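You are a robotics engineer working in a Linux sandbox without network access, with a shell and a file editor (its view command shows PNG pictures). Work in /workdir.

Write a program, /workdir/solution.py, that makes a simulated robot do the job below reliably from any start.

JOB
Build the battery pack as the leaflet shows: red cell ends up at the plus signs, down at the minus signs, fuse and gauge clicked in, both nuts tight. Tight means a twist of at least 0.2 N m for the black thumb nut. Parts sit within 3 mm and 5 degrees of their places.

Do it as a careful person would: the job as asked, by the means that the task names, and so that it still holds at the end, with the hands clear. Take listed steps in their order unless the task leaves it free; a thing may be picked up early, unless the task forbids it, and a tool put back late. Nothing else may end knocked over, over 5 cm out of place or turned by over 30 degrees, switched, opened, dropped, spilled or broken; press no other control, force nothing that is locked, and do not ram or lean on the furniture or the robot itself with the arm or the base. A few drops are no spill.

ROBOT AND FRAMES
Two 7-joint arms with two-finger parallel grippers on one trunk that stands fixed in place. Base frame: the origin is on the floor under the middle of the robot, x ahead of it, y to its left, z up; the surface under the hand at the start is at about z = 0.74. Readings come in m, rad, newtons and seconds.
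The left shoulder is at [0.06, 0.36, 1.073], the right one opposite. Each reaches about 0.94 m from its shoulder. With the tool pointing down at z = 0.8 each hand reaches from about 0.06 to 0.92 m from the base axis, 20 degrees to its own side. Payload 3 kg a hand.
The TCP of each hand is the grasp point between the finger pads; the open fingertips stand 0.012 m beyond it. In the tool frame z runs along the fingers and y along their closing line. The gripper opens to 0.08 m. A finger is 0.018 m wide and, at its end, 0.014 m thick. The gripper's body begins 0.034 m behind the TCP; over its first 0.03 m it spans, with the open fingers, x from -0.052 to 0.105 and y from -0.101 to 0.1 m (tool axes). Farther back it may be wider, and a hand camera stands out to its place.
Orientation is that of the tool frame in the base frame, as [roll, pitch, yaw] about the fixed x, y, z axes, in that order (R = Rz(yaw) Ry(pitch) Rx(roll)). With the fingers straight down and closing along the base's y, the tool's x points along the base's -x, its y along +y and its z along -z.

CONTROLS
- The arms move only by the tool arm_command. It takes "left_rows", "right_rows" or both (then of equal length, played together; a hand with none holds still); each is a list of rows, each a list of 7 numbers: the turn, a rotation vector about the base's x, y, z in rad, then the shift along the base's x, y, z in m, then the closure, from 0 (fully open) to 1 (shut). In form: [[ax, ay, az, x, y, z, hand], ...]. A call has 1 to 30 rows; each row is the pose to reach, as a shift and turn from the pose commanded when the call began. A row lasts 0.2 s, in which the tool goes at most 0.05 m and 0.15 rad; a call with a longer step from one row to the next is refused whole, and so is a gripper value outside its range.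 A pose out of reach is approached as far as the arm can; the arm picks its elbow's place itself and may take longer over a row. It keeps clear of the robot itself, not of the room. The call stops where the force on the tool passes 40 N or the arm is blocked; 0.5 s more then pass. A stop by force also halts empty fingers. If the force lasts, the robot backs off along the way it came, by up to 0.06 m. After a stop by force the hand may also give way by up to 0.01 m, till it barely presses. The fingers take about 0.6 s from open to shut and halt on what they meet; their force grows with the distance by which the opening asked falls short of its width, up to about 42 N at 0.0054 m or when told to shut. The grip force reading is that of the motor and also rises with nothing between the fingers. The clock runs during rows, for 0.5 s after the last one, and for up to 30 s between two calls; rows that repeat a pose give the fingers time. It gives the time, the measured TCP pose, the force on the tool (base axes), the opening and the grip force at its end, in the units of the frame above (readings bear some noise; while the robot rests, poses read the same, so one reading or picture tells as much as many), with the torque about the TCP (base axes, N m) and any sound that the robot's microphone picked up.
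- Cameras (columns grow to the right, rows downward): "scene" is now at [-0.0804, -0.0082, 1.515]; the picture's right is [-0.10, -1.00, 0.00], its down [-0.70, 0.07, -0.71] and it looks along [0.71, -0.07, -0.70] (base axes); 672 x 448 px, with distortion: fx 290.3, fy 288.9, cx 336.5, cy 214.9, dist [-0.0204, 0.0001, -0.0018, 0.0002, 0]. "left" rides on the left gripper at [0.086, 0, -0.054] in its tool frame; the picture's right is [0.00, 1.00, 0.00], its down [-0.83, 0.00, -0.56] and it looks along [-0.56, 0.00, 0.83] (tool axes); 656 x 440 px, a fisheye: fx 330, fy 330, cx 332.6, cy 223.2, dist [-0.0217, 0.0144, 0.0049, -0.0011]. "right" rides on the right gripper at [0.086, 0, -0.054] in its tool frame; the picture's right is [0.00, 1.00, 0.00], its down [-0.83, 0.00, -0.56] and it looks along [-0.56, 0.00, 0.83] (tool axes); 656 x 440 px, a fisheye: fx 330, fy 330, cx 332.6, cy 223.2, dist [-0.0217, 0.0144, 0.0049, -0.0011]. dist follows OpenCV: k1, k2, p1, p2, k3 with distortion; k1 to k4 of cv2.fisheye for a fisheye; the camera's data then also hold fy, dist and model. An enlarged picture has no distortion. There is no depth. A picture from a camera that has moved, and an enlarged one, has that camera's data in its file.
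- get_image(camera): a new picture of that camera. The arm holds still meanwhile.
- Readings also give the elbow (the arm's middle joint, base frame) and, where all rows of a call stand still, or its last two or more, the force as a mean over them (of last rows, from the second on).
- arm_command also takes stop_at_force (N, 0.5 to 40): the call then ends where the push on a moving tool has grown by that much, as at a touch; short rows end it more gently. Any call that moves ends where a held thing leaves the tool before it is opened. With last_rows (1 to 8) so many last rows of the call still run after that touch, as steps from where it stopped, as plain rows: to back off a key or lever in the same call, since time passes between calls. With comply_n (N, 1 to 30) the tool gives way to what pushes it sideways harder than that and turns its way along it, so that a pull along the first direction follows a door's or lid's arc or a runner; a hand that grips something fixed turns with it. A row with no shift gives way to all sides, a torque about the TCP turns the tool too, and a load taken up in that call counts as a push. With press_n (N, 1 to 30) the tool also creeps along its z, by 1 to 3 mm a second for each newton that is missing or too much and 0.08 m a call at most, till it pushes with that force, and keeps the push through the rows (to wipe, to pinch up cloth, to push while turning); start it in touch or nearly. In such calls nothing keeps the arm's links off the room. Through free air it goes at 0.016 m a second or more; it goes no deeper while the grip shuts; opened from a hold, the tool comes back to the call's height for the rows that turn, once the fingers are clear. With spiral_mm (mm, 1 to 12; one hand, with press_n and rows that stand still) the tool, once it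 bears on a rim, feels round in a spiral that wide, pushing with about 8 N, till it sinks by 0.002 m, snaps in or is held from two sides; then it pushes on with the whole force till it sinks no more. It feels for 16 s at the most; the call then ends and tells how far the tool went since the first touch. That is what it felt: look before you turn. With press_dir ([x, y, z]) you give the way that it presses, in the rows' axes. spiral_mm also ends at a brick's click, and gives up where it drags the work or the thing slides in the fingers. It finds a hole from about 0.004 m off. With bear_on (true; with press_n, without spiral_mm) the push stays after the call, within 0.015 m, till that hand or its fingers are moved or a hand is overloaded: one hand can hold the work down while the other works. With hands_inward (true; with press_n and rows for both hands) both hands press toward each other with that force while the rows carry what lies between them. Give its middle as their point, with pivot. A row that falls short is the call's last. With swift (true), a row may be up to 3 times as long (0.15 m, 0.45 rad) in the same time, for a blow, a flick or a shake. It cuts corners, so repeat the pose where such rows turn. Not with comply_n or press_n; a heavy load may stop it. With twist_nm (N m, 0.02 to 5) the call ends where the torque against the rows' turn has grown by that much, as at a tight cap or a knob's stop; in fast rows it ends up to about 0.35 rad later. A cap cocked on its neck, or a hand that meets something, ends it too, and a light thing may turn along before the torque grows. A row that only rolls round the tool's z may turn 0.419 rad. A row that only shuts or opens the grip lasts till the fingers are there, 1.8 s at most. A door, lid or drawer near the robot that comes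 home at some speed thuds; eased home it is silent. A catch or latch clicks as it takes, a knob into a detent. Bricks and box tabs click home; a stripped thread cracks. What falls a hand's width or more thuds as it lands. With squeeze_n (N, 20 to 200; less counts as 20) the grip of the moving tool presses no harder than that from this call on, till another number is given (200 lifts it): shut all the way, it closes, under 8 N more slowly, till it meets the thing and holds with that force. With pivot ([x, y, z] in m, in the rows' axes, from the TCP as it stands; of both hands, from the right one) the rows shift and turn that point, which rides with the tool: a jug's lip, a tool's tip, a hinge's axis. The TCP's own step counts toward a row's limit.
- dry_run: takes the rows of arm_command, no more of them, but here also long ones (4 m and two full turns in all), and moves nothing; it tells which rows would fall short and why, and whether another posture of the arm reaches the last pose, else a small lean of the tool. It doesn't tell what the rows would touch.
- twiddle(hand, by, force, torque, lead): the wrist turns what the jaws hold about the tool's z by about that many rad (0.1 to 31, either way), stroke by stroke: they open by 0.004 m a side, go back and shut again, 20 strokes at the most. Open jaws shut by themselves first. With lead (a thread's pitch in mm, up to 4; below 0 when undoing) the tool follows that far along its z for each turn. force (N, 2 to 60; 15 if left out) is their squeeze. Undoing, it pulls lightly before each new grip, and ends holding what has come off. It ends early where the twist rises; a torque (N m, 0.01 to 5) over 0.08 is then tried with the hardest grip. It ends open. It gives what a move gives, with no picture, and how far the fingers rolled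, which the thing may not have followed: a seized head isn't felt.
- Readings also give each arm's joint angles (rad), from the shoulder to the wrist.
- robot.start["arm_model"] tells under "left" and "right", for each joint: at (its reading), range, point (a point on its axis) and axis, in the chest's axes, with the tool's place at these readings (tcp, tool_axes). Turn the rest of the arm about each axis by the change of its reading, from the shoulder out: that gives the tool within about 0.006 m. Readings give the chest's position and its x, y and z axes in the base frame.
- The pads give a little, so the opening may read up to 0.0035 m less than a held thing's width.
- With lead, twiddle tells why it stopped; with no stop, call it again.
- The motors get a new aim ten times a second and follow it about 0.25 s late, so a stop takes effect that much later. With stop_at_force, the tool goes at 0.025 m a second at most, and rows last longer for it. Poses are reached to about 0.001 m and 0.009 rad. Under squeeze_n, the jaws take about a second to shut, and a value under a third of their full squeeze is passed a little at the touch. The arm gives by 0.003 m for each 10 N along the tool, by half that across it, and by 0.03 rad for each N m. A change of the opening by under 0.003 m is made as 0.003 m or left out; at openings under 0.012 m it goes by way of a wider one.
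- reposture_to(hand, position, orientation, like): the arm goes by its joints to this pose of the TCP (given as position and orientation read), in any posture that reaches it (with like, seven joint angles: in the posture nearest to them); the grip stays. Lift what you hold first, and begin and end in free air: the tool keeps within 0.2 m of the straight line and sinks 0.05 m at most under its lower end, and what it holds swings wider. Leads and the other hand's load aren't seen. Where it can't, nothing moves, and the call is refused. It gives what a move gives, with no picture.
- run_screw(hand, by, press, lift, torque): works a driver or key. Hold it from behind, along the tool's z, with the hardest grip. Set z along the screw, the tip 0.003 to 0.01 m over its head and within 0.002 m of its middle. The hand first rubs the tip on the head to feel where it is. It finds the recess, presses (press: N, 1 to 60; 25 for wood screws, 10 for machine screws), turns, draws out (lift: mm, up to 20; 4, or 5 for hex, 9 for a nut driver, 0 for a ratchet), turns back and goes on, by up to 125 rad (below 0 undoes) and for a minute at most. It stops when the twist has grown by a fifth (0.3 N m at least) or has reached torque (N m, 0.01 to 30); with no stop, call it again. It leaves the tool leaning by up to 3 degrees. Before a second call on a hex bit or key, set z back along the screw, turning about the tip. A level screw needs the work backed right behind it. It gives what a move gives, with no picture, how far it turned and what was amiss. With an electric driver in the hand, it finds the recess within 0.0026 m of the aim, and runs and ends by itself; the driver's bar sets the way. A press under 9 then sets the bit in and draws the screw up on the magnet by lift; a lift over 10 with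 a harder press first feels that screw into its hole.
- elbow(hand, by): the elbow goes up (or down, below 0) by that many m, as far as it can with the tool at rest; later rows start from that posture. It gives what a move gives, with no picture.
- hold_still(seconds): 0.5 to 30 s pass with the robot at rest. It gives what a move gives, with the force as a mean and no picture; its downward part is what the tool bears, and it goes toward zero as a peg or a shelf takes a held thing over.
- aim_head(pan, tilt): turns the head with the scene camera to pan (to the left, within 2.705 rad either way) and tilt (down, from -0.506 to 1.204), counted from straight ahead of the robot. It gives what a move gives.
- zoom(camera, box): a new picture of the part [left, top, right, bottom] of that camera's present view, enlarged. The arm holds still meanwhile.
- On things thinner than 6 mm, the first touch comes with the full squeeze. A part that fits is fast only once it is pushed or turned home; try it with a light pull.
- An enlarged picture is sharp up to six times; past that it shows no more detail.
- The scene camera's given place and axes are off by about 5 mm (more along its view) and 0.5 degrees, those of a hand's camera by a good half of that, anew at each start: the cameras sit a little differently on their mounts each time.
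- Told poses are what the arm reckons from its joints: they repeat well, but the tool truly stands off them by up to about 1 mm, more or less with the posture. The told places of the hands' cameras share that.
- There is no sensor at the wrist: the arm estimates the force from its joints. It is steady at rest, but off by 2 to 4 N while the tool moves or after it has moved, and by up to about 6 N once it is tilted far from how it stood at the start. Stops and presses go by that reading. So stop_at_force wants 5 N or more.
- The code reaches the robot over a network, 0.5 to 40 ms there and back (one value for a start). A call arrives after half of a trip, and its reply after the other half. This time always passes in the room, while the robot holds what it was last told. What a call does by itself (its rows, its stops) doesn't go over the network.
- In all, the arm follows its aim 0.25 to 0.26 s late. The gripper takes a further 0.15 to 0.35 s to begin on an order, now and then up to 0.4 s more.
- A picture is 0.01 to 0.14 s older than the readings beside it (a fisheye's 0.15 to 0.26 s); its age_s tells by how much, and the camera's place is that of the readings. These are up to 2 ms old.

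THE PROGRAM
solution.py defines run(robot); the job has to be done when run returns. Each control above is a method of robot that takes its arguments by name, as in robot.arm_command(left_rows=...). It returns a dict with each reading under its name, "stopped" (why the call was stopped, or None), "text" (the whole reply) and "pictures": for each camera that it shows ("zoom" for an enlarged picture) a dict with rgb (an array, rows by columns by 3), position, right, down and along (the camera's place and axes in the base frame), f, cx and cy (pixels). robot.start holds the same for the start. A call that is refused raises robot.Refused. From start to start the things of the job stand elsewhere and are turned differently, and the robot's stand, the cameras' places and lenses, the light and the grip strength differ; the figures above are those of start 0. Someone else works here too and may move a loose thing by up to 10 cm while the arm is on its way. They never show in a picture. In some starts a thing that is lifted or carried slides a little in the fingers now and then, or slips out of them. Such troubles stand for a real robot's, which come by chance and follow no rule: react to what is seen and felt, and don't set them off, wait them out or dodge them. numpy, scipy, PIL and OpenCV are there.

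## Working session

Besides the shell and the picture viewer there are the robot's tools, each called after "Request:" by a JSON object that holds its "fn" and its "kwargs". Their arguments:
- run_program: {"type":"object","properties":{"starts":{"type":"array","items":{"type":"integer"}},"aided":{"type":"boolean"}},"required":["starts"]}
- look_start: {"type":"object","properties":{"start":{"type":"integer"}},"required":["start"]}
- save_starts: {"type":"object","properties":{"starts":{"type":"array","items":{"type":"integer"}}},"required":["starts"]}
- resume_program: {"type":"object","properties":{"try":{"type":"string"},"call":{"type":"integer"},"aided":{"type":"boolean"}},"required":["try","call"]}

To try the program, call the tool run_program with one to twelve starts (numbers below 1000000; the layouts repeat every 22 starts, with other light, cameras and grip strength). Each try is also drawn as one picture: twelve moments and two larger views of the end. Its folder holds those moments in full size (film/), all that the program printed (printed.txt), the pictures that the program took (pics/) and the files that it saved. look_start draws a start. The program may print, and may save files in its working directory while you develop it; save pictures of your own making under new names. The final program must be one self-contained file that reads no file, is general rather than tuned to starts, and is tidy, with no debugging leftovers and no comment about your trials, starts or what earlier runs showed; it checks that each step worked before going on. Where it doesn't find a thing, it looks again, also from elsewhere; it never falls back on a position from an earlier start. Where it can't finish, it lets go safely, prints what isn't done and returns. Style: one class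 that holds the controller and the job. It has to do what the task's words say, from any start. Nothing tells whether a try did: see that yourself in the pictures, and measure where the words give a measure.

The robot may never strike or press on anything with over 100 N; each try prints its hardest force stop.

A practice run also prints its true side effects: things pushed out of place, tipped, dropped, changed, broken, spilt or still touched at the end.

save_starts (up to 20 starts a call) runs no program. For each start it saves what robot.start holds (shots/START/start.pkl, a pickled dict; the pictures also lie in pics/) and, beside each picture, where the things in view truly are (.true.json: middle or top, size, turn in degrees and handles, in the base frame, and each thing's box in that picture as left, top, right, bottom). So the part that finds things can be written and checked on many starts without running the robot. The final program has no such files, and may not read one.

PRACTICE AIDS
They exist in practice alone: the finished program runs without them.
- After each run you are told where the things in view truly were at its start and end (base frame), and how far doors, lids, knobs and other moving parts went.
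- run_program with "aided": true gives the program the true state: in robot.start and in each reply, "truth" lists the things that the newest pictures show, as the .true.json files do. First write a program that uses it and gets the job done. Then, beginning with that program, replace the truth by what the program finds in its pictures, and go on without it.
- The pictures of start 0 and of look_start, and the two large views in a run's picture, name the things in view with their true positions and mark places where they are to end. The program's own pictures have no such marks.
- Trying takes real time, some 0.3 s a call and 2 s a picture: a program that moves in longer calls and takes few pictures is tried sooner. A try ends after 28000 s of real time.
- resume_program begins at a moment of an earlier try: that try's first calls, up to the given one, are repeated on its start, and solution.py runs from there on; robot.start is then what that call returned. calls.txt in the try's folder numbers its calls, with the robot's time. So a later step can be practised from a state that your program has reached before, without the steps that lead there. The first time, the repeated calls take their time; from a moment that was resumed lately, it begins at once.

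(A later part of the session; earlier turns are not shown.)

```bash
cd /workdir && cat src/c_robot.py src/g_handle.py
```

```text
class PackBuilder:
    """Finds the kit with the hand cameras, plans grips round what stands in the way, and builds the pack."""

    SIDES = {"left": 1, "right": -1}
    OTHER = {"left": "right", "right": "left"}
    CORNER, CELLS = np.array([0.2, -0.95]), (1050, 1700)    # the relief's corner, and its cells of 1 mm

    def __init__(self, robot):
        self.robot, self.now = robot, robot.start
        self.models = make_models()
        self.kinds = make_kinds(self.models)
        self.finger = shape([(solid, ANY, None) for solid in FINGER])
        self.palm = shape([(solid, ANY, None) for solid in PALM[:1]], spacing=50)
        self.finger_skin = skin([solid * MM for solid in FINGER], 4.5 * MM)
        self.palm_skin = np.vstack([skin([solid * MM for solid in PALM[:4]], 10 * MM),
                                    skin([solid * MM for solid in PALM[4:]], 25 * MM)])
        for kind, facts in self.kinds.items():
            self.prepare(kind, facts)
        self.offset = {hand: np.zeros(3) for hand in self.SIDES}
        self.aim = {hand: self.tool(hand) for hand in self.SIDES}
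        self.closure = dict.fromkeys(self.SIDES, 0.0)
        self.lens = {hand: robot.start["pictures"][hand] for hand in self.SIDES}
        self.mount = {hand: inverse(self.tool(hand)) @ self.told_pose(self.lens[hand]) for hand in self.SIDES}
        self.skew = {hand: pose() for hand in self.SIDES}
        self.arrivals = dict.fromkeys(self.SIDES, 1)
        self.held = dict.fromkeys(self.SIDES)
        self.holder, self.scenery, self.parts, self.mat_colour = None, [], [], {}

    def sift(self, kind, grips, firm=0):
        """Keeps the grips in which the hand clears the part itself; all but the first few are weak ones."""
        frames, widths, costs = map(np.array, zip(*grips))
        points = carry(frames, self.palm_skin[self.palm_skin[:, 2] > -0.06])
        clear = (widths < 0.08 - PLAY) & np.all([(points @ planes[:, :3].T + planes[:, 3]).max(2).min(1) > 3 * MM
                                                 for planes in self.models[kind]["planes"][:2]], 0)
        return dict(frames=frames[clear], widths=widths[clear], costs=costs[clear], weak=np.flatnonzero(clear) >= firm)

    def prepare(self, kind, facts):
        """Notes a part's grips and measures."""
        model = self.models[kind]
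        facts["grips"] = self.sift(kind, facts["firm"] + facts.get("weak", []), len(facts["firm"]))
        facts.update({name: self.sift(kind, facts[name]) for name in ("rough", "touch") if name in facts})
        facts["spins"] = spun(np.arange(facts["turns"]) * 360 / facts["turns"])
        facts["skin"] = skin([corners[::1 + len(corners) // 24] for corners in model["corners"]], 10 * MM)
        facts["middle"] = (model["extent"].min(0) + model["extent"].max(0)) / 2
        facts["radius"] = np.linalg.norm(model["extent"] - facts["middle"], axis=1).max()

    # ------------------------------------------------------------ the robot

    def call(self, control, **arguments):
        reply = getattr(self.robot, control)(**arguments)
        if "left_position" in reply:
            self.now = reply
        return reply

    def tool(self, hand):
        axes = Rotation.from_euler("xyz", self.now[hand + "_orientation"]).as_matrix()
        return pose(self.now[hand + "_position"] + self.offset[hand], axes)

    def opening(self, hand):
        return self.now[hand + "_width"]

    def force(self, hand):
        return np.array(self.now[hand + "_ft_force"])

    def shoulder(self, hand):
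        return np.array([0.06, 0.36 * self.SIDES[hand], 1.073])

    def rows(self, hand, poses):
        start = self.aim[hand]
        return [[*map(float, turn_of(goal[:3, :3] @ start[:3, :3].T)), *map(float, goal[:3, 3] - start[:3, 3]),
                 self.closure[hand]] for goal in poses]

    def play(self, hand, poses, **options):
        """Takes the tool through these poses, one a row; returns why it was stopped, or None."""
        poses = list(poses)
        while poses:
            poses = self.straight(self.aim[hand], poses[0], 0.048)[:-1] + poses
            turned = np.linalg.norm(turn_of(np.array(poses[:30])[:, :3, :3] @ self.aim[hand][:3, :3].T), axis=1)
            count = max(1, np.argmax(np.append(turned > 2.8, True)))
            reply = self.call("arm_command", **{hand + "_rows": self.rows(hand, poses[:count])}, **options)
            self.aim[hand], poses = poses[count - 1], poses[count:]
            miss = inverse(self.aim[hand]) @ self.tool(hand)
            give = (3 + np.linalg.norm(self.force(hand))) * MM
            if reply["stopped"] or "press_n" in options or np.linalg.norm(miss[:3, 3]) > give \
                    or np.linalg.norm(turn_of(miss)) > 0.04:
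                self.aim[hand], self.arrivals[hand] = self.tool(hand), 0 if "press_n" in options else 2
            if reply["stopped"] and self.held[hand] and "left the tool" in reply["stopped"]:
                raise RuntimeError(f"the {self.held[hand][0]['kind']} slipped out of the fingers")
            if reply["stopped"]:
                return reply["stopped"]
        return None

    def settle(self, hand):
        """In free air the readings scatter about the commanded pose, so their mean tells where that is."""
        self.arrivals[hand] += 1
        miss = inverse(self.aim[hand]) @ self.tool(hand)
        share = 1 / self.arrivals[hand]
        self.aim[hand] = self.aim[hand] @ pose(share * miss[:3, 3], turn(share * turn_of(miss)))

    def straight(self, start, goal, step=0.04):
        """The poses of a straight move."""
        shift, angle = goal[:3, 3] - start[:3, 3], turn_of(goal[:3, :3] @ start[:3, :3].T)
        count = int(max(np.linalg.norm(shift) / step, np.linalg.norm(angle) / 0.135)) + 1
        shares = np.arange(1, count + 1)[:, None] / count
        return list(pose(start[:3, 3] + shares * shift, turn(shares * angle) @ start[:3, :3]))

    def glide(self, hand, goal, step=0.04, rest=0, **options):
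        return self.play(hand, self.straight(self.aim[hand], goal, step) + [goal] * rest, **options)

    def set_jaws(self, hand, opening):
        self.closure[hand] = float(np.clip(1 - opening / 0.08, 0, 1))
        self.play(hand, [self.aim[hand]])

    @staticmethod
    def told_pose(picture):
        left, _, right = np.linalg.svd(np.array([picture["right"], picture["down"], picture["along"]]).T)
        return pose(picture["position"], left @ right)

    def eye(self, hand, tools):
        return tools @ self.mount[hand] @ self.skew[hand]

    def snap(self, hand, point, radius):
        """An undistorted picture of what lies within radius of point."""
        lens, local = self.lens[hand], carry(inverse(self.eye(hand, self.tool(hand))), point)
        size = np.array(lens["rgb"].shape[1::-1], float)
        centre = [lens["cx"], lens["cy"]] + lens["f"] * unit(local[:2]) * np.arccos(unit(local)[2])
        half = np.clip(lens["f"] * np.arctan(radius / np.linalg.norm(local)), 45, size[1] / 2 - 1)
        centre = np.clip(centre, half, size - half)
        picture = self.call("zoom", camera=hand, box=[*map(float, centre - half), *map(float, centre + half)])
        return self.view_of(hand, picture["pictures"]["zoom"])

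    def view_of(self, hand, picture):
        told, tool = shifted(self.told_pose(picture), self.offset[hand]), self.tool(hand)
        fingers = [(self.finger, tool @ side @ pose(Y * self.opening(hand) / 2)) for side in spun([0, 180])]
        return dict(hand=hand, told=told, pose=told @ self.skew[hand], tool=tool, f=picture["f"],
                    centre=np.array([picture["cx"], picture["cy"]]), screens=fingers + [(self.palm, tool)],
                    log=np.log(picture["rgb"].astype(np.float32) + 12))

    # ------------------------------------------------------------ reach and clearance

    def posture(self, hand, tools):
        """The arm at each of these tool poses with its elbow up: the places of the balls that stand for its wrist,
        how far it is from full stretch, and the wrist's bend (a sine), roll and twist (in degrees)."""
        along = tools[:, :3, 2]
        flange = tools[:, :3, 3] - 0.207 * along - self.shoulder(hand)
        offset = 0 * along
        for _ in range(4):
            wrist = flange - 0.088 * offset
            span, outward = np.linalg.norm(wrist, axis=1), unit(wrist * [1, 1, 0])
            pitch = (np.arccos(np.clip((span ** 2 + 0.0476) / (0.7856 * span), -1, 1))
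                     - np.arcsin(wrist[:, 2] / span) + 0.2116)
            forearm = outward * np.cos(pitch)[:, None] - np.outer(np.sin(pitch), Z)
            normal, hinge = np.cross(Z, outward), np.cross(forearm, along)
            bend = (hinge * normal).sum(1)
            hinge = unit(hinge * np.sign(bend)[:, None] + 0.15 * normal)
            offset = unit(np.cross(along, hinge))
        wrist = flange - 0.088 * offset
        inward = self.SIDES[hand] * np.cross(along, offset)
        balls = (self.shoulder(hand) + wrist)[:, None] + BALLS @ np.stack([inward, forearm], 1)
        roll = np.arccos(np.clip((hinge * normal).sum(1), -1, 1))
        twist = np.arctan2(-(offset * tools[:, :3, 1]).sum(1), -(offset * tools[:, :3, 0]).sum(1))
        twist = abs(wrapped(twist + self.SIDES[hand] * 45 * DEG))
        return balls, 0.7194 - np.linalg.norm(wrist, axis=1), bend, roll / DEG, twist / DEG

    def headroom(self, relief, balls):
        """How high the wrist stands over the things below it."""
        return (balls[..., 2] - self.height(relief["ball"], balls)).min(-1)

    def strain(self, hand, tools, relief, margin=6 * MM, most_roll=70):
        """How ill the arm takes each of these tool poses; infinite if it can't, or if the wrist would touch things."""
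        balls, spare, bend, roll, twist = self.posture(hand, tools)
        room = self.headroom(relief, balls)
        cost = (np.maximum(0, (22 * MM - spare) / (16 * MM)) ** 2 + np.minimum(0, (bend + 0.25) / 0.15) ** 2
                + (roll / 85) ** 2 + (roll / 65) ** 8 + 0.3 * (twist / 150) ** 4 + (twist / 152) ** 20
                + np.maximum(0, (30 * MM - room) / (15 * MM)) ** 2)
        able = (spare > margin) & (room > margin) & (bend > -0.48) & (roll < most_roll) & (twist < 152)
        return np.where(able, cost, np.inf)

    def raise_relief(self, heights, model, place):
        """Raises the heights to the top of a model."""
        for corners in model["corners"]:
            corners = carry(place, corners)
            planes = np.unique(ConvexHull(corners).equations.round(5), axis=0)
            planes[:, 3] -= 0.5 * MM * np.linalg.norm(planes[:, :2], axis=1)
            low = np.clip((corners[:, :2].min(0) - self.CORNER) / MM - 1, 0, self.CELLS).astype(int)
            high = np.clip((corners[:, :2].max(0) - self.CORNER) / MM + 3, 0, self.CELLS).astype(int)
            x, y = (self.CORNER[k] + MM * np.arange(low[k], high[k]) for k in (0, 1))
            top, bottom = np.full((len(x), len(y)), np.inf), np.full((len(x), len(y)), -np.inf)
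            for a, b, c, d in planes:
                level = -(a * x[:, None] + b * y + d) / (c if abs(c) > 1e-6 else 1e-6)
                top, bottom = (top, np.maximum(bottom, level)) if c < -1e-6 else (np.minimum(top, level), bottom)
            patch = heights[low[0]:high[0], low[1]:high[1]]
            patch[:] = np.maximum(patch, np.where(top >= bottom, np.minimum(top, corners[:, 2].max()), 0))

    def relief(self, without=(), extra=()):
        """Maps of the height of all that stands on the table, widened by nothing, 1, 5 and 14 mm,
        and of the least height for the middle of one of the wrist's balls."""
        heights = self.ground.copy()
        for model, place in [self.item(part) for part in self.parts
                             if not any(part is other for other in without)] + list(extra):
            self.raise_relief(heights, model, place)
        maps = {reach: widened(heights, reach) for reach in (0, 1, 5, 14)}
        coarse = maps[14][2::5, 2::5]
        maps["ball"] = np.maximum(widened(coarse, 5) + BALL, widened(coarse, 9) + 0.7 * BALL).repeat(5, 0).repeat(5, 1)
        return maps

    def height(self, heights, points):
        index = np.clip((points[..., :2] - self.CORNER) / MM + 0.5, 0, np.subtract(self.CELLS, 1)).astype(int)
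        return heights[index[..., 0], index[..., 1]]

    def gap(self, heights, frames, points):
        """For each frame, the least height of these points in it over a map."""
        world = carry(frames, points)
        return (world[..., 2] - self.height(heights, world)).min(-1)

    def finger_points(self, openings):
        one = self.finger_skin + np.multiply.outer(openings, Y / 2)[..., None, :]
        return np.concatenate([one, one * [1, -1, 1]], -2)

    def crowding(self, relief, tools, openings):
        """How near the hand comes to things at each of these poses; infinite if it touches them."""
        cost = np.zeros(len(tools))
        for chunk in np.array_split(np.arange(len(tools)), len(tools) // 500 + 1):
            for palm, reach, least, price in ((False, 1, 0.2, np.inf), (True, 5, 2, np.inf), (False, 5, 0, 0.7),
                                              (True, 14, 6, 0.5)):
                chunk = chunk[np.isfinite(cost[chunk])]
                points = self.palm_skin if palm else self.finger_points(openings[chunk])
                cost[chunk[self.gap(relief[reach], tools[chunk], points) < least * MM]] += price
        return cost

    # ------------------------------------------------------------ moving through the room

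    def route(self, hand, goal, relief, opening, start=None):
        """Poses that lead up from the start, over all that is in the way and down to the goal; None if none do."""
        start = self.aim[hand] if start is None else start
        points = np.vstack([self.finger_points(opening), self.palm_skin])
        if self.held[hand]:
            part, grip = self.held[hand]
            points = np.vstack([points, carry(inverse(grip), self.kinds[part["kind"]]["skin"])])
        swings, yaws = zip(*map(swing_and_yaw, (start, goal)))
        middles = [np.arctan2(*(end[:3, 3] - self.shoulder(hand))[1::-1]) - self.SIDES[hand] * 45 * DEG
                   for end in (start, goal)]
        yaws = [middle + wrapped(yaw - middle) for yaw, middle in zip(yaws, middles)]
        share = np.linspace(0, 1, 61)
        bump = np.minimum(1, 4 * np.minimum(share, 1 - share))
        near = np.linalg.norm(goal[:2, 3] - start[:2, 3]) < 0.05 and abs(yaws[1] - yaws[0]) < 0.5
        for most_roll, (pull, righting) in product((70, 90), (
                (0, 0), (0.04, 0), (0.09, 0), (0, 0.7), (0.09, 0.7), (0.16, 0), (0.16, 0.7), (0.25, 0.7))):
            places = start[:3, 3] + np.outer(share, goal[:3, 3] - start[:3, 3])
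            places += (pull * bump)[:, None] * unit((self.shoulder(hand) - places) * [1, 0.5, 0])
            swing = (swings[0] + np.outer(share, swings[1] - swings[0])) * (1 - righting * bump)[:, None]
< truncated lines 254-279 >
...s[index])

    def home(self, hand):
        limit = -1 if self.holder is None else round(self.holder[1, 3] - WALL + 0.15, 1)
        return pose((0.42, max(limit, 0.42 * self.SIDES[hand]), 1.03), DOWN)

    def swivel(self, hand):
        """How far the elbow has swung from its highest place, round the line from shoulder to wrist."""
        tool, upper = self.tool(hand), self.now[hand + "_elbow"] - self.shoulder(hand)
        line = unit(tool[:3, 3] - 0.207 * tool[:3, 2] - self.shoulder(hand))
        level = unit(np.cross(Z, line))
        return abs(np.arctan2(upper @ level, upper @ np.cross(line, level)))

    def wound(self, hand):
        """How far the upper arm has rolled; left to grow, this turns the shoulder over and the elbow out."""
        return abs(self.now[hand + "_joint angles"][2])

    def retire(self, hand):
        """Takes a hand out of the way, and unwinds its arm there."""
        if np.linalg.norm(self.aim[hand] - self.home(hand)) > 0.05:
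            self.travel(hand, self.home(hand))
        if self.wound(hand) > 0.7:
            self.call("reposture_to", hand=hand, position=list(self.now[hand + "_position"]),
                      orientation=list(self.now[hand + "_orientation"]), like=[0, -0.5, 0, 2.7, 0, 1, 0])
            self.aim[hand], self.arrivals[hand] = self.tool(hand), 1

    def follow(self, hand, poses):
        """Goes along a route in short stretches, and raises the elbow whenever it begins to stray sideways."""
        poses = poses + poses[-1:] * 2
        for stretch in np.array_split(poses, max(1, len(poses) // 4)):
            stop = self.play(hand, stretch)
            if stop:
                self.rise(hand, 0.04)
                raise RuntimeError(f"the {hand} hand was stopped on its way: {stop}")
            if self.wound(hand) > 0.45 or self.swivel(hand) > 28 * DEG:
                self.call("elbow", hand=hand, by=0.1)
                self.aim[hand], self.arrivals[hand] = self.tool(hand), 1
        if np.any(self.aim[hand] != poses[-1]):
            self.glide(hand, poses[-1], rest=2)

    def travel(self, hand, goal, opening=None):
        """Moves a hand, and what it holds, to a pose in free air; the other hand gets out of the way first."""
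        if np.linalg.norm(goal - self.home(hand)) > 1e-6:
            self.retire(self.OTHER[hand])
            if self.wound(hand) > 1.15:
                self.retire(hand)
        relief = self.relief([self.held[hand][0]] if self.held[hand] else [])
        widest = max(self.opening(hand), opening or 0)
        poses = self.route(hand, goal, relief, widest)
        if poses is None:
            legs = [self.route(hand, self.home(hand), relief, widest),
                    self.route(hand, goal, relief, widest, self.home(hand))]
            if None in legs:
                raise RuntimeError(f"no way for the {hand} hand")
            poses = legs[0] + legs[1]
        if opening is not None:
            self.closure[hand] = float(np.clip(1 - opening / 0.08, 0, 1))
        self.follow(hand, poses)
        if np.linalg.norm(self.tool(hand)[:3, 3] - goal[:3, 3]) > 12 * MM:
            raise RuntimeError(f"the {hand} hand fell short")
        self.settle(hand)

    def viewpoints(self, hand, point, distance, relief, flattest=32):
        """Tool poses from which the hand's camera looks at a point, with their costs."""
        yaw, pitch = (grid.ravel() for grid in np.meshgrid(np.arange(-180, 180, 15) * DEG,
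                                                           np.arange(-24, flattest + 1, 8) * DEG))
        tools = pose(axes=turn(np.outer(yaw, Z)) @ turn(np.outer(-pitch, Y)) @ DOWN)
        eyes = self.eye(hand, tools)
        tools = shifted(tools, point - distance * unit(eyes[:, :3, 2] - 0.12 * eyes[:, :3, 1]) - eyes[:, :3, 3])
        cost = self.strain(hand, tools, relief, 10 * MM)
        points = np.vstack([self.finger_points(0.08), self.palm_skin])
        lowest = carry(tools, points)[..., 2].min(1)
        cost[(self.gap(relief[14], tools, points) < 15 * MM) | (lowest < MAT_TOP + 0.075)] = np.inf
        turned = np.linalg.norm(turn_of(tools[:, :3, :3] @ self.aim[hand][:3, :3].T), axis=1)
        return tools, cost + 0.15 * turned

    def look_from(self, hand, point, radius, distance, sight):
        """A picture of a point, seen as nearly along sight as the arm allows; None if it can't be seen."""
        tools, cost = self.viewpoints(hand, point, distance, self.relief())
        cost += 6 * np.linalg.norm(unit(point - self.eye(hand, tools)[:, :3, 3]) - unit(np.array(sight)), axis=1)
        if not np.isfinite(cost.min()):
            return None
        self.travel(hand, tools[cost.argmin()], 0.08)
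        return self.snap(hand, point, radius)


    # ------------------------------------------------------------ taking and placing

    def lower(self, hand, goal, step=2.5 * MM, force=7):
        """Moves gently to a pose unless something is touched; returns how far above it the tool is then."""
        self.glide(hand, goal, step, stop_at_force=force)
        return self.tool(hand)[2, 3] - goal[2, 3]

    def press(self, hand, force, rows=3, **options):
        self.play(hand, [self.aim[hand]] * rows, press_n=force, press_dir=[0, 0, -1], **options)
        self.aim[hand] = shifted(self.aim[hand], -0.3 * MM * force * Z)

    def rise(self, hand, height):
        self.glide(hand, shifted(self.aim[hand], height * Z), 0.015, rest=2)
        self.settle(hand)

    def apart(self, kind, one, other):
        """How far two places of a part are from each other, in m and degrees, its symmetry aside."""
        turned = one @ self.kinds[kind]["spins"]
        angle = np.linalg.norm(turn_of(turned[:, :3, :3] @ other[:3, :3].T), axis=1).min()
        if kind in ("cell", "nut"):
            angle = np.arccos(np.clip(one[:3, 2] @ other[:3, 2], -1, 1))
        return np.linalg.norm(self.middle(kind, one) - self.middle(kind, other)), angle / DEG

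    def forget(self, part):
        """Strikes out a part that is not where it was thought to be, and looks for it."""
        self.parts = [other for other in self.parts if other is not part]
        self.seek(self.middle(part["kind"], part["place"]) * [1, 1, 0] + MAT_TOP * Z)

    def take(self, hop):
        """Looks at the part from just above and grips it; returns whether it is in the hand."""
        part, hand = hop["part"], hop["hand"]
        kind, opening = part["kind"], hop["width"] + PLAY
        grip = inverse(part["place"]) @ hop["take"]
        height = max(0.035, 0.014 - self.gap(self.relief()[5], hop["take"], self.finger_points(opening)))
        self.travel(hand, shifted(hop["take"], height * Z), opening)
        view = self.snap(hand, self.middle(kind, part["place"]), self.kinds[kind]["radius"] + 0.012)
        place, match = self.examine(kind, part["place"], [view], part, coloured=False)
        if match < 0.7:
            looser = self.examine(kind, part["place"], [view], part, coloured=False, freely=True)
            place, match = looser if looser[1] > match + 0.15 else (place, match)
        if kind in LOPSIDED:
            reverse = self.examine(kind, place @ spun(180), [view], part, coloured=False)
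            place, match = reverse if reverse[1] > match + 0.03 else (place, match)
        if match < 0.4:
            self.forget(part)
            return False
        moved, turned = self.apart(kind, place, part["place"])
        part["place"] = place = self.settled(kind, place) if kind == "nut" else place
        if moved > 5 * MM or turned > 6:
            return False
        tool = place @ grip
        self.glide(hand, shifted(tool, height * Z))
        feel = 1.5 * MM * (kind == "fuse" and abs(place[2, 2]) < 0.5)
        self.lower(hand, shifted(tool, 4 * MM * Z), 4 * MM)
        short = self.lower(hand, shifted(tool, -feel * Z), MM, 5)
        if short < 3.5 * MM + feel:
            if feel:
                self.glide(hand, shifted(self.tool(hand), 0.7 * MM * Z))
            offset = inverse(tool) @ self.tool(hand)
            self.set_jaws(hand, 0)
            least = max(2 * MM, hop["width"] * (0.4 if hop["rough"] else 1) - 4.5 * MM)
            if least < self.opening(hand) < hop["width"] + 2 * MM:
                self.held[hand] = (part, grip @ pose(offset[:3, 3] * [1, 0, 1], turn(turn_of(offset) * Y)))
                return True
            self.set_jaws(hand, opening)
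        part["failed"].append(hop["take"])
        self.rise(hand, height)
        return False

    def check_grip(self, hand, view, rough):
        """Measures how the held part sits between the fingers."""
        part, grip = self.held[hand]
        model, tool = self.models[part["kind"]], view["tool"]
        others, expected = self.around(tool[:3, 3], part), tool @ inverse(grip)
        spread, about = (4, 2, 4, 10, 10, 15) if rough else (3, 1, 3, 1, 5, 1), tool
        pitches, asides = (0, 12, -12, 25, -25), (0, 2.5, -2.5)
        if part["kind"] == "nut" and not rough:     # it lies flat on both pads, and can only slide down
            spread, about = (0.4, 1, 3, 0.02, 0.02, 0.02), pose(tool[:3, 3], attitude(0 * X, swing_and_yaw(tool)[1]))
            pitches = asides = (0,)
        best = (None, 0.0)
        for pitch, slide, aside in product(pitches, (0, -2, 2, 5, 10), asides):
            if best[1] < (0.5 if pitch else 0.7) and not (pitch and aside):
                guess = nudged(expected, spreads((aside, 0, slide, 0, pitch, 0)), about)
                place, share = self.fit(model, guess, [view], others, spread, 3, about)
                change = inverse(place) @ expected
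                share -= 0.3 * np.linalg.norm(turn_of(change)) + 15 * np.linalg.norm(change[:3, 3]) * (not rough)
                best = max(best, (place, share), key=lambda found: found[1])
        if best[1] < 0.3 or self.opening(hand) < 2 * MM:
            raise RuntimeError(f"the {part['kind']} is not held as it should be")
        self.held[hand] = (part, inverse(best[0]) @ tool)

    def hover(self, hand, place, aside=0.0, rough=False):
        """Takes the held part to just above all that stands round a place, and checks the grip there.

        Returns a picture of both, and the height."""
        part, grip = self.held[hand]
        facts, relief = self.kinds[part["kind"]], self.relief([part])
        height = max(0.0, -self.gap(relief[14], place, facts["skin"])) + 0.009
        over = shifted(place, height * Z - aside * self.holder[:3, 1])
        self.travel(hand, over @ grip)
        middle = (self.middle(part["kind"], over) + place[:3, 3]) / 2
        view = self.snap(hand, middle, facts["radius"] + 0.02 + height / 3)
        self.check_grip(hand, view, rough)
        return view, height

    def drift(self, hand, view, support, near):
        """The small motion that takes a support (model, place) to where the picture shows it."""
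        part, grip = self.held[hand]
        others = [item for item in self.around(near, part) if item[0] is not support[0]]
        others.append((self.models[part["kind"]], view["tool"] @ inverse(grip)))
        place, share = self.fit(*support, [view], others, (1.5, 1.5, 1, 0.2, 0.2, 0.4), 3, pose(near))
        return place @ inverse(support[1]) if share > 0.35 else pose()

    def let_go(self, hand, opening):
        if self.held[hand]:
            part, grip = self.held[hand]
            part["place"], self.held[hand] = self.tool(hand) @ inverse(grip), None
        self.set_jaws(hand, opening)

    def set_down(self, hand, place, rough):
        """Lowers the held part until it touches the mat at a place."""
        view, height = self.hover(hand, place, rough=rough)
        tool = shifted(view["tool"], -height * Z) if rough else place @ self.held[hand][1]
        self.glide(hand, shifted(tool, height * Z), 0.02, rest=1)
        self.lower(hand, shifted(tool, -4 * MM * Z), 1.5 * MM, 5)

    def rub_in(self, hand, holder):
        """Presses on the holder with shut fingertips and circles, so that it drops between its corner stops."""
        cost, tools = (values[list(self.SIDES).index(hand), 0]
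                       for values in self.taking(holder, self.kinds["holder"]["touch"], self.relief()))
        if not np.isfinite(cost.min()):
            raise RuntimeError(f"the {hand} hand can't press on the holder")
        self.rise(hand, 0.045)
        self.travel(hand, shifted(tools[cost.argmin()], 0.07 * Z))
        self.set_jaws(hand, 0)
        self.glide(hand, shifted(tools[cost.argmin()], 0.01 * Z), stop_at_force=7)
        self.lower(hand, shifted(tools[cost.argmin()], -0.01 * Z), 1.5 * MM, 5)
        radii = np.interp(np.arange(30), (0, 12, 20, 29), (1, 3, 3, 0)) * MM
        self.play(hand, shifted(self.aim[hand], radii[:, None] * spun(np.arange(30) * 45)[:, :3, 0]),
                  press_n=7, press_dir=[0, 0, -1], stop_at_force=15)
        self.rise(hand, 0.01)

    def park(self, hand):
        """Sets the held part down on a free spot of the mat, as it hangs in the fingers, and lets go."""
        part, grip = self.held[hand]
        relief, hanging = self.relief([part]), inverse(self.holder) @ self.tool(hand) @ inverse(grip)
        rests = spun(np.arange(0, 360, 360 / min(12, self.kinds[part["kind"]]["turns"]))) @ pose(axes=hanging[:3, :3])
        tools = self.clearings(part["kind"], rests, relief) @ grip
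        tools = np.concatenate([shifted(tools, lift * MM * Z) for lift in (3, 8, 16)])
        cost = (sum(self.strain(hand, shifted(tools, up * Z), relief) for up in (0, 0.04)) + 300 * tools[:, 2, 3]
                + self.crowding(relief, tools, np.full(len(tools), self.opening(hand) + PLAY)))
        if not np.isfinite(cost).any():
            raise RuntimeError(f"there is no room to set the {part['kind']} down")
        self.travel(hand, shifted(tools[cost.argmin()], 0.03 * Z))
        self.lower(hand, shifted(tools[cost.argmin()], -0.02 * Z), 2 * MM, 5)
        self.let_go(hand, self.opening(hand) + PLAY)

    def put(self, hand, place, support):
        """Lowers the held part to a place on or in its support (model, place), feeling for it if need be."""
        kind = self.held[hand][0]["kind"]
        for _ in range(4):
            view, height = self.hover(hand, place, 0.055 * (self.kinds[kind]["radius"] > 0.05))
            tool = self.drift(hand, view, support, place[:3, 3]) @ place @ self.held[hand][1]
            self.glide(hand, shifted(tool, height * Z), 0.02, rest=1)
            self.settle(hand)
            for _ in range(3):
                if self.lower(hand, tool, 1.2 * MM if kind == "gauge" else 2.5 * MM) < 2 * MM:
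                    return
                before = self.tool(hand)
                self.press(hand, 8, spiral_mm=3)
                if self.tool(hand)[2, 3] < tool[2, 3] + 2 * MM:
                    return
                if before[2, 3] - self.tool(hand)[2, 3] < 3 * MM:
                    break
                tool[:2, 3] = self.tool(hand)[:2, 3]
        raise RuntimeError(f"the {kind} does not go in")
```

```bash
cd /workdir && cat src/i_job.py src/z_run.py; cat dev_tail.py w1.py full.py; cat w9.py
```

```text
    # ------------------------------------------------------------ the job

    def steps(self, base):
        """The leaflet's steps as (name, kind, seats), for a holder that stands at base."""
        return [(name, kind, [(self.holder if kind == "holder" else base) @ pose(np.append(at, SEATS[kind]) * MM) @ stand
                              for at in places]) for name, kind, places, stand in STEPS]

    def loose(self, kind, seat):
        """The parts that are yet to be fitted; of the cells, those that stand the wrong way up come last."""
        parts = [part for part in self.parts if part["kind"] == kind and not part["built"]]
        return [part for part in parts if kind != "cell" or part["place"][2, 2] * seat[2, 2] > -0.5] or parts

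    def vacant(self, kind, seats):
        return [seat for seat in seats if not any(
            part["built"] and part["kind"] == kind and np.linalg.norm(part["place"][:2, 3] - seat[:2, 3]) < 0.008
            for part in self.parts)]

    def goals(self, kind, seats):
        """The places over these seats at which a part may be let go, with their costs."""
        lifts = np.array(self.kinds[kind].get("lifts", [0])) * MM
        return (np.array([shifted(seat, lift * Z) for seat in seats for lift in lifts]),
                np.tile(lifts - lifts[0], len(seats)) / 0.01)

    def next_hop(self, kind, seats):
        """The best hop that brings a loose part of this kind nearer to one of the seats, or clears its way."""
        parts = self.loose(kind, seats[0])
        parts = [part for part in parts if part["place"][2, 3] > self.holder[2, 3] + 0.037
                 and np.linalg.norm((part["place"] - seats[0])[:2, 3]) < 0.1] or parts
        for planner in (lambda part: self.plan(part, *self.goals(kind, seats)),
                        lambda part: self.askew(kind, part["place"]) > 10 and self.turn_over(part),
                        self.unblock, self.turn_over):
            hops = list(filter(None, map(planner, parts)))
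            if hops:
                return min(hops, key=lambda hop: hop["cost"])
        return None

    def move_aside(self, part, aside=lambda places: np.ones(len(places), bool)):
        """The best hop of a part to a free place, among those that aside allows."""
        seats = [seat for _, kind, seats in self.steps(self.holder) if kind == part["kind"] for seat in seats]
        return self.plan(part, *self.goals(part["kind"], seats), aside)

    def access(self, part, without=(), extra=()):
        """The least cost of taking a part in any way, with the hand and the tool's pose for that."""
        facts, relief = self.kinds[part["kind"]], self.relief([part, *without], extra)
        ways = [facts[name] for name in ("grips", "rough") if name in facts]
        if self.askew(part["kind"], part["place"]) > 10:
            ways.append(self.grabs(part))
        options = [(cost.min(), hand, tools.reshape(-1, 4, 4)[cost.argmin()]) for grips in ways
                   for hand, cost, tools in zip(self.SIDES, *self.taking(part, grips, relief))]
        return min(options, key=lambda option: option[0])

    def unblock(self, part):
        """A hop that takes a neighbour out of the way of the hand that is to take this part; None if none does."""
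        empty = sum(other["built"] for other in self.parts) == 1
        others = [other for other in self.parts
                  if other is not part and (not other["built"] or empty and other["kind"] == "holder")]
        others.sort(key=lambda other: np.linalg.norm((other["place"] - part["place"])[:2, 3]))
        enough = min(self.access(part)[0] - 1, 100)
        for group in [[other] for other in others[:4]] + [others[:count] for count in (2, 3, 4, 6, None)]:
            cost, hand, tool = self.access(part, group)
            fingers = cKDTree(carry(tool, np.vstack([self.finger_points(0.04), self.palm_skin])))
            wrist = cKDTree(self.posture(hand, tool[None])[0][0])

            def room(other, places):
                points = carry(places, self.kinds[other["kind"]]["skin"])
                return np.minimum(fingers.query(points)[0], wrist.query(points)[0] - BALL - 0.01).min(-1)

            blocking = [other for other in group if cost < enough and room(other, other["place"]) < 0.02]
            for least, other in product((0.035, 0.02), blocking):
                hop = self.move_aside(other, lambda places: room(other, places) > least)
                if hop:
                    return hop
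        return None

    def make_room(self):
        """Moves the parts that the growing pack would put out of reach, while the holder can still give way."""
        kinds, pack = [], []
        for _, kind, seats in self.steps(self.holder):
            for _ in range(6):
                gone = [part for part in self.parts if part["kind"] in kinds]
                shut_in = [part for part in self.loose(kind, seats[0]) if kind not in ("holder", "cell")
                           and self.access(part, gone, pack)[0] > min(self.access(part)[0] + HOP, 100)]
                hop = shut_in and (self.move_aside(shut_in[0]) or self.unblock(shut_in[0]))
                if not hop:
                    break
                self.perform(hop)
            kinds.append(kind)
            pack += [(self.models[kind], seat) for seat in seats]

    def deliver(self, hop):
        """Brings the held part to the hop's place, by the means that suit it."""
        hand, place, kind, holder = hop["hand"], hop["place"], hop["part"]["kind"], self.the("holder")
        if hop["purpose"] == "stage":
            self.set_down(hand, place, hop["rough"])
        elif kind == "holder":
            self.set_down(hand, place, False)
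            self.let_go(hand, hop["width"] + PLAY)
            self.rub_in(hand, holder)
        elif hop["purpose"] == "nest" and kind == "fuse":
            stand = dict(kind="stand", place=self.spot(*FUSE_STAND))
            self.plug(hand, stand, inverse(stand["place"]) @ place)
        elif hop["purpose"] == "nest":
            self.put(hand, place, min(self.scenery, key=lambda item: np.linalg.norm((item[1] - place)[:2, 3])))
        elif kind == "nut":
            self.screw_on(hand, place, hop["width"] + PLAY)
        elif kind in SOCKETS:
            self.plug(hand, self.the("board"), inverse(holder["place"] @ pose(SEATS["board"] * MM * Z)) @ place)
        elif kind == "link":
            self.put(hand, place, (self.models["frame"], holder["place"] @ pose(SEATS["frame"] * MM * Z)))
        else:
            self.put(hand, place, self.item(holder))

    def resting(self, hop, seats):
        """Where a part should come to rest when it is let go at the end of a hop."""
        kind, place = hop["part"]["kind"], hop["place"]
        if hop["purpose"] == "goal":
            seat = min(seats, key=lambda seat: np.linalg.norm((seat - place)[:2, 3]))
            return pose(seat[:3, 3], place[:3, :3])
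        return self.spot(*FUSE_STAND) if hop["purpose"] == "nest" and kind == "fuse" else place

    def locate(self, part, place, views):
        """Fits a part that has just been let go near this place; returns where it is and how well that matches."""
        kind, loosely = part["kind"], len(views) > 1
        spread = (2, 2, 3 if loosely else 0.4, 2 + 3 * loosely, 2 + 3 * loosely, 4)
        guesses = [place] + [part["place"]] * loosely
        if kind == "nut":
            guesses = [guess @ turned for guess in guesses for turned in spun([0, 10, 20])]
        others = self.around(place[:3, 3], part)
        return max((self.fit(self.models[kind], guess, views, others, spread, finest=0.6 if kind == "nut" else 0.3)
                    for guess in guesses), key=lambda finding: finding[1])

    def review(self, hop, seats, delivered):
        """Looks at how the part has come to lie; it counts as built only if it is seen in its seat."""
        part, kind = hop["part"], hop["part"]["kind"]
        near = np.linalg.norm((part["place"] - hop["place"])[:2, 3]) < 0.01
        arrived = delivered or near and kind not in FASTENERS
        place = self.resting(hop, seats) if arrived else part["place"]
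        middle, radius = self.middle(kind, place), self.kinds[kind]["radius"] + 0.012
        found, match = self.locate(part, place, [self.snap(hop["hand"], middle, radius)])
        aloft = not arrived and self.gap(self.relief([part])[5], place, self.kinds[kind]["skin"]) > 0.02
        if not aloft and (match < 0.45 or not self.sits(kind, found, place)):
            views = [self.look(middle, radius, 0.2, (0.45, side, -1)) for side in (0.55, -0.55)]
            found, match = self.locate(part, place, list(filter(None, views))) if any(views) else (found, match)
        if match < 0.4 or aloft:
            self.forget(part)
        else:
            part["built"] = arrived and hop["purpose"] == "goal" and self.sits(kind, found, place)
            part["place"] = found if arrived and hop["purpose"] == "goal" else self.settled(kind, found)

    def sits(self, kind, place, seat):
        moved, turned = self.apart(kind, place, seat)
        return moved < 2.5 * MM and turned < 0.7 if kind == "holder" else moved < 4 * MM and turned < 5

    def perform(self, hop, seats=()):
        """Carries out a hop. After a mishap the part is set down, or looked for, and left for a new try."""
        hand, taken, delivered = hop["hand"], False, False
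        try:
            taken = self.take(hop)
            if taken:
                hop["part"]["built"] = False
                self.deliver(hop)
                self.let_go(hand, hop["width"] + PLAY)
                delivered = True
        except RuntimeError as mishap:
            print(mishap)
            hop["part"]["failed"].append(hop["take"])
            if self.held[hand]:
                self.hold_on(hand)
        if taken:
            self.retire(self.OTHER[hand])
            self.rise(hand, 0.045)
            self.review(hop, seats, delivered)

    def hold_on(self, hand):
        """Empties a hand after a mishap: what it still holds is set down on the mat."""
        try:
            self.play(hand, [self.aim[hand]] * 4)
            if self.opening(hand) > 2 * MM:
                self.park(hand)
        except RuntimeError:
            self.play(hand, [self.aim[hand]] * 4)
            if self.opening(hand) > 2 * MM:
                raise
        self.let_go(hand, self.opening(hand) + 0.03 * bool(self.held[hand]))

    def carry_out(self, step):
        """Fills the seats of one of the leaflet's steps."""
        name, kind, seats = self.steps(self.the("holder")["place"])[step]
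        for _ in range(12 + 4 * len(seats)):
            for part in self.loose(kind, seats[0]):
                part["built"] = kind not in FASTENERS and any(
                    self.sits(kind, part["place"], seat) for seat in self.vacant(kind, seats))
            if not self.vacant(kind, seats):
                return
            hop = self.next_hop(kind, self.vacant(kind, seats))
            if hop is None:
                raise RuntimeError(f"there is no way to fit the {name}")
            self.perform(hop, seats)
        if self.vacant(kind, seats):
            raise RuntimeError(f"too many tries at the {name}")

    def build(self):
        """Does the whole job, and tells what is left undone if it can't."""
        step = 0
        try:
            self.survey()
            self.make_room()
            for step in range(len(STEPS)):
                self.carry_out(step)
            print("The pack is built.")
        except (RuntimeError, TimeoutError, self.robot.Refused) as trouble:
            print(f"Stopped: {trouble}. Not done: {', '.join(name for name, *_ in STEPS[step:])}.")
        for hand in self.SIDES:
            try:
                if self.held[hand]:
                    self.hold_on(hand)
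                self.retire(hand)
            except (RuntimeError, self.robot.Refused) as trouble:
                print(f"The {hand} hand could not be cleared: {trouble}.")


def run(robot):
    PackBuilder(robot).build()


import pickle, os, time, sys, traceback
np.set_printoptions(precision=1, suppress=True, linewidth=170)
def lean_of(t): return int(round(np.linalg.norm(swing_and_yaw(t)[0]) / DEG))
class Dev(PackBuilder):
    count = 0
    KEEP = ('arm_model', 'holder', 'offset', 'skew', 'mount', 'parts', 'held', 'aim', 'closure', 'arrivals', 'leaflet', 'mat_colour', 'count', 'lens')
    def __init__(self, robot, state=None):
        global print
        print = lambda *a, p=print: (self.out.write('PRINT ' + ' '.join(map(str, a)) + '\n'), p(f'[{self.count}]', *a))
        self.out = open('log.txt', 'w'); self.fits = []; self.views = []; self.t0 = time.time(); self.quiet = 0
        self.arm_model = robot.start.get('arm_model')
        if state:
            S = pickle.load(open(state, 'rb')); start = robot.start
            robot.start = dict(start, pictures=S['lens'])
        super().__init__(robot)
        if state:
            self.__dict__.update(S); self.lay_out()
            if 'holder' in self.missing(): self.parts.insert(0, dict(kind='holder', place=self.holder, built=True, failed=[]))
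    def save(self, why=''):
        pickle.dump({k: getattr(self, k) for k in self.KEEP}, open(f'state{self.count}.pkl', 'wb')); self.say('STATE', self.count, why)
    def say(self, *a, loud=False):
        t = ' '.join(f'{x:.2f}' if isinstance(x, (float, np.floating)) else str(x) for x in a)
        self.out.write(f"[{self.count} {self.now['time']:.0f}s] {t}\n"); self.out.flush()
        if loud: print(t)
    def loc(self, p):
        q = inverse(self.holder) @ p
        return f"{q[:3, 3] * 1e3} tilt {np.degrees(np.arccos(min(1, abs(q[2, 2])))):.1f} yaw {np.degrees(np.arctan2(*q[1::-1, 0 if abs(q[2, 0]) < .8 else 2])):.1f}"
    def call(self, control, **arguments):
        reply = super().call(control, **arguments)
        self.count += 1
        extra = {k: v for k, v in reply.items() if k not in ('text', 'pictures', 'truth', 'time', 'stopped') and not k.startswith(('left', 'right', 'chest', 'head')) and v}
        extra.pop('stop', 0); extra = {k: v for k, v in extra.items() if not k.startswith(('stop', 'the left tool', 'the right tool'))}
        if reply.get('stopped') and 'stop_at_force' not in arguments or extra: self.say('  reply:', str(reply.get('stopped')).split('): ')[-1].split(';')[0][:120], str(extra)[:300])
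        self.last = reply
        for h in self.SIDES:
            if h + '_rows' in arguments and self.arm_model and self.last_relief and self.holder is not None: self.wristlog(h)
        if control in ('elbow', 'reposture_to'): h = arguments['hand']; self.say('  ' + control, h, self.swivel(h) / DEG, np.array(self.now[h + '_joint angles']), 'tool moved', np.linalg.norm((self.tool(h) - self.aim[h])[:3, 3]) * 1e3)
        return reply
    last_relief = None; least_room = (1, 0)
    def relief(self, *a, **k):
        r = super().relief(*a, **k)
        if sys._getframe(1).f_code.co_name == 'travel': self.last_relief = r
        return r
    def wristlog(self, h):
        M = self.arm_model[h]; T = np.eye(4); J = []
        for p, a, q0, q in zip(M['point'], M['axis'], M['at'], self.now[h + '_joint angles']):
            p, a = np.array(p), unit(np.array(a)); J.append((carry(T, p) + [0, 0, 1.0728], T[:3, :3] @ a)); R = turn(a * (q - q0)); T = T @ pose(p - R @ p, R)
        guess = self.posture(h, self.tool(h)[None])[0][0]; hinge = J[5][1] * np.sign(M['axis'][5][1]) * -self.SIDES[h]; fore = J[4][1] * np.sign(M['axis'][4][0])
        balls = J[4][0] + BALLS @ np.array([hinge, fore]); real, told = self.headroom(self.last_relief, balls), self.headroom(self.last_relief, guess)
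        self.least_room = min(self.least_room, (round(float(real), 3), self.count))
        if min(real, told) < 0.025: self.say('  wrist', h, 'room', real * 1e3, 'model', told * 1e3, 'lean', lean_of(self.tool(h)), 'ball off', (balls - guess)[2] * 1e3)
    def view_of(self, hand, picture):
        v = super().view_of(hand, picture); v['number'] = self.count + 0; v['age'] = picture.get('age_s', 0); v['width'] = self.opening(hand)
        self.views.append({k: x for k, x in v.items() if k not in ('log', 'screens')})
        return v
    def fit(self, model, place, views, others=(), *a, **k):
        r = super().fit(model, place, views, others, *a, **k)
        if not self.quiet:
            name = lambda m: next((n for n, x in self.models.items() if x is m), None)
            self.fits.append(dict(view=[v['number'] for v in views], kind=name(model), start=place, place=r[0], share=r[1], others=[(name(m), p) for m, p in others if name(m)]))
            d = r[0] @ inverse(place)
            if not self.mute: self.say('    fit', name(model), 'v', *[v['number'] for v in views], r[1], 'moved', (r[0][:3, 3] - place[:3, 3]) * 1e3, turn_of(d) / DEG)
        return r
    def hush(name):
        def f(self, *a, **k):
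            self.quiet += 1
            try: return getattr(PackBuilder, name)(self, *a, **k)
            finally: self.quiet -= 1
        return f
    scan, calibrate, find_leaflet, find_holder = map(hush, ('scan', 'calibrate', 'find_leaflet', 'find_holder'))
    def study(self, kind, place, *a):
        r = super().study(kind, place, *a); self.say('  study', kind, self.loc(r[0]), r[1]); return r
    def forget(self, part):
        self.say('FORGET', part['kind'], self.loc(part['place']), loud=True); super().forget(part)
        self.say('  now', self.parts[-1]['kind'], self.loc(self.parts[-1]['place']), 'missing', self.missing(), loud=True)
    def lower(self, hand, goal, *a, **k):
        r = super().lower(hand, goal, *a, **k)
        self.say('  lower', 'STOP' if self.last['stopped'] else '', 'short', r * 1e3, 'xy', (self.tool(hand) - goal)[:2, 3] * 1e3, 'F', np.array(self.now[hand + '_ft_force'])); return r
    def press(self, hand, force, *a, **k):
        t = self.tool(hand); r = super().press(hand, force, *a, **k)
        self.say('  press', force, k, 'moved', (self.tool(hand) - t)[:3, 3] * 1e3, 'F', np.array(self.now[hand + '_ft_force'])); return r
    def set_jaws(self, hand, o):
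        super().set_jaws(hand, o); self.screwing or self.say('  jaws', o * 1e3, '->', self.opening(hand) * 1e3)
    def perform(self, hop, *a):
        self.save()
        self.say('HOP', hop['part']['kind'], hop['hand'], hop['purpose'], 'rough' * int(hop['rough']), 'cost', hop['cost'], 'lean', lean_of(hop['take']), lean_of(hop['place'] @ inverse(hop['part']['place']) @ hop['take']), 'from', self.loc(hop['part']['place']), 'real', int(time.time() - self.t0))
        r = super().perform(hop, *a)
        self.say('  ended', self.loc(hop['part']['place']), 'built' * bool(hop['part']['built'])); return r
    def adjust(self, scene, spread, *a, **k):
        r = super().adjust(scene, spread, *a, **k)
        if len(spread) == 18: self.lined = scene(r[0]), r[0], r[1]
        return r
    def line_up(self, hand, base, k, hands):
        r = super().line_up(hand, base, k, hands); sights, values, share = self.lined
        name = lambda m: next((n for n, x in self.models.items() if x is m), None)
        for m, p, v, o in sights:
            self.fits.append(dict(view=[v['number']], kind=name(m), start=p, place=p, share=share, others=[(name(m), p) for m, p in o if name(m)]))
        q = inverse(base['place'] @ k) @ self.tool(hand) @ inverse(self.held[hand][1]) @ pose(-6.9 * MM * Z)
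        self.say('  line_up', share, 'tip', q[:3, 3] * 1e3, turn_of(q) / DEG, 'values', values / spreads(np.ones(18))); return r
    feeding = film = None
    def feed(self, hand, home, *a):
        self.feeding = home; self.trace = []
        try: r = super().feed(hand, home, *a)
        finally: self.feeding = None; self.say('  fed', ' '.join(self.trace))
        self.say('  feed ->', r); return r
    def play(self, hand, poses, **k):
        r = super().play(hand, poses, **k)
        if self.screwing is not None and 'twist_nm' in k:
            f = self.force(hand); self.screwing.append(f"{self.now[hand + '_ft_torque'][2]:.2f}({np.hypot(*f[:2]):.0f},{f[2]:.0f})" + (f"!{np.linalg.norm(turn_of(inverse(poses[0]) @ self.tool(hand))) / DEG:.0f}" if r else ''))
        if self.feeding is not None:
            H = self.holder[:3, :3].T; o = H @ (self.tool(hand) - self.feeding)[:3, 3] * 1e3; f = H @ self.force(hand)
            self.trace.append(f'{o[2]:.1f}:{f[2]:.0f}({o[0]:.1f},{o[1]:.1f}|{f[0]:.0f},{f[1]:.0f})')
            if self.film and f[2] > self.film:
                keep = self.now; self.film = f[2] + 4; [self.snap(h, self.feeding[:3, 3] - 0.012 * Z, 0.028) for h in self.SIDES]; self.now = keep; self.trace.append(f'<{self.count}>')
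        return r
    def check_grip(self, hand, *a):
        g = self.held[hand][1]; n = len(self.fits); self.mute = 1
        try: super().check_grip(hand, *a)
        finally:
            self.mute = 0; d = inverse(self.held[hand][1]) @ inverse(inverse(g))
            self.say('  grip', self.held[hand][0]['kind'], 'v', a[0]['number'], 'best', max(f['share'] for f in self.fits[n:]), 'n', len(self.fits) - n, 'moved', (inverse(self.held[hand][1]) - inverse(g))[:3, 3] * 1e3, turn_of(d) / DEG)
    mute = 0
    def locate(self, part, place, views):
        self.mute = 1; r = super().locate(part, place, views); self.mute = 0
        self.say('  locate v', *[v['number'] for v in views], r[1], self.loc(r[0]), 'off', self.apart(part['kind'], r[0], place)[0] * 1e3); return r
    def screw_on(self, *a):
        self.screwing = []
        try: super().screw_on(*a)
        finally: self.say('  strokes', ' '.join(self.screwing)); self.screwing = None
    screwing = None
    def park(self, hand):
        self.say('PARK', loud=True); super().park(hand)
    def dump(self):
        keep = {k: v for k, v in self.__dict__.items() if k in ('holder', 'offset', 'skew', 'mount', 'parts', 'views', 'fits', 'held')}
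        pickle.dump(keep, open('dump.pkl', 'wb'))
class Tilt(Dev):
    tilts = [3.6]
    def check_grip(self, hand, *a):
        super().check_grip(hand, *a)
        if self.tilts:
            part, grip = self.held[hand]; t = self.tilts.pop(0); tool = self.tool(hand); place = tool @ inverse(grip)
            place = nudged(place, np.append(0 * X, tool[:3, 1] * t * DEG), pose(self.middle('nut', place)))
            self.held[hand] = (part, inverse(place) @ tool)
    def unscrew(self, *a):
        self.say('UNSCREW', a[2]); self.un = True
        try: super().unscrew(*a)
        finally: self.un = False
    un = False
    def glide(self, hand, *a, **k):
        r = super().glide(hand, *a, **k)
        if self.un: self.say('   pull', bool(r), self.loc(self.tool(hand)), self.force(hand), self.opening(hand) * 1e3)
        return r
def run(robot):
    b = Tilt(robot, '/workdir/runs/046_start70/state846.pkl'); say = b.say; b.say = lambda *a, loud=False: say(*a, loud=any(k in a[0] for k in ('grip','STOP','strokes','HOP','pull','UNSC','locate','ended')) or 'STOP' in a)
    try:
        b.carry_out(9)
    except Exception:
        print(traceback.format_exc()[-1200:])
    b.retire('right'); b.dump()
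def run(robot):
    b = Dev(robot)
    try:
        b.build()
    except Exception:
        print(traceback.format_exc()[-1200:])
    b.save('end'); b.dump(); print('real', int(time.time() - b.t0), 'sim', int(b.now['time']), 'calls', b.count, 'room', b.least_room, 'offset', b.offset['left'] * 1e3)
exec(open('st.py').read())
load('046_start70',846)
nut=[p for p in b.parts if p['kind']=='nut' and not p['built']][0];rel=b.relief([nut]);G=b.kinds['nut']['grips']
seat=b.holder@pose(np.array([-62,0,110.5])*MM)
for k,f in enumerate(G['frames']):
    T=seat@spun(np.arange(0,360,15))@f
    s=np.maximum(b.strain('right',T,rel),b.strain('right',shifted(T,.035*Z),rel));ok=np.isfinite(s)
    if ok.sum()<8: continue
    print('lean',lean(T[0]),np.sign(T[0][2,0]))
    print('  strain',' '.join(f'{x:4.1f}' for x in s))
    print('  palm  ',' '.join(f'{x:4.0f}' for x in b.gap(rel[5],T,b.palm_skin)*1e3))
    print('  palm0 ',' '.join(f'{x:4.0f}' for x in b.gap(rel[0],T,b.palm_skin)*1e3))
    print('  fing  ',' '.join(f'{x:4.0f}' for x in b.gap(rel[1],T,b.finger_points(np.full(len(T),.033)))*1e3))
```

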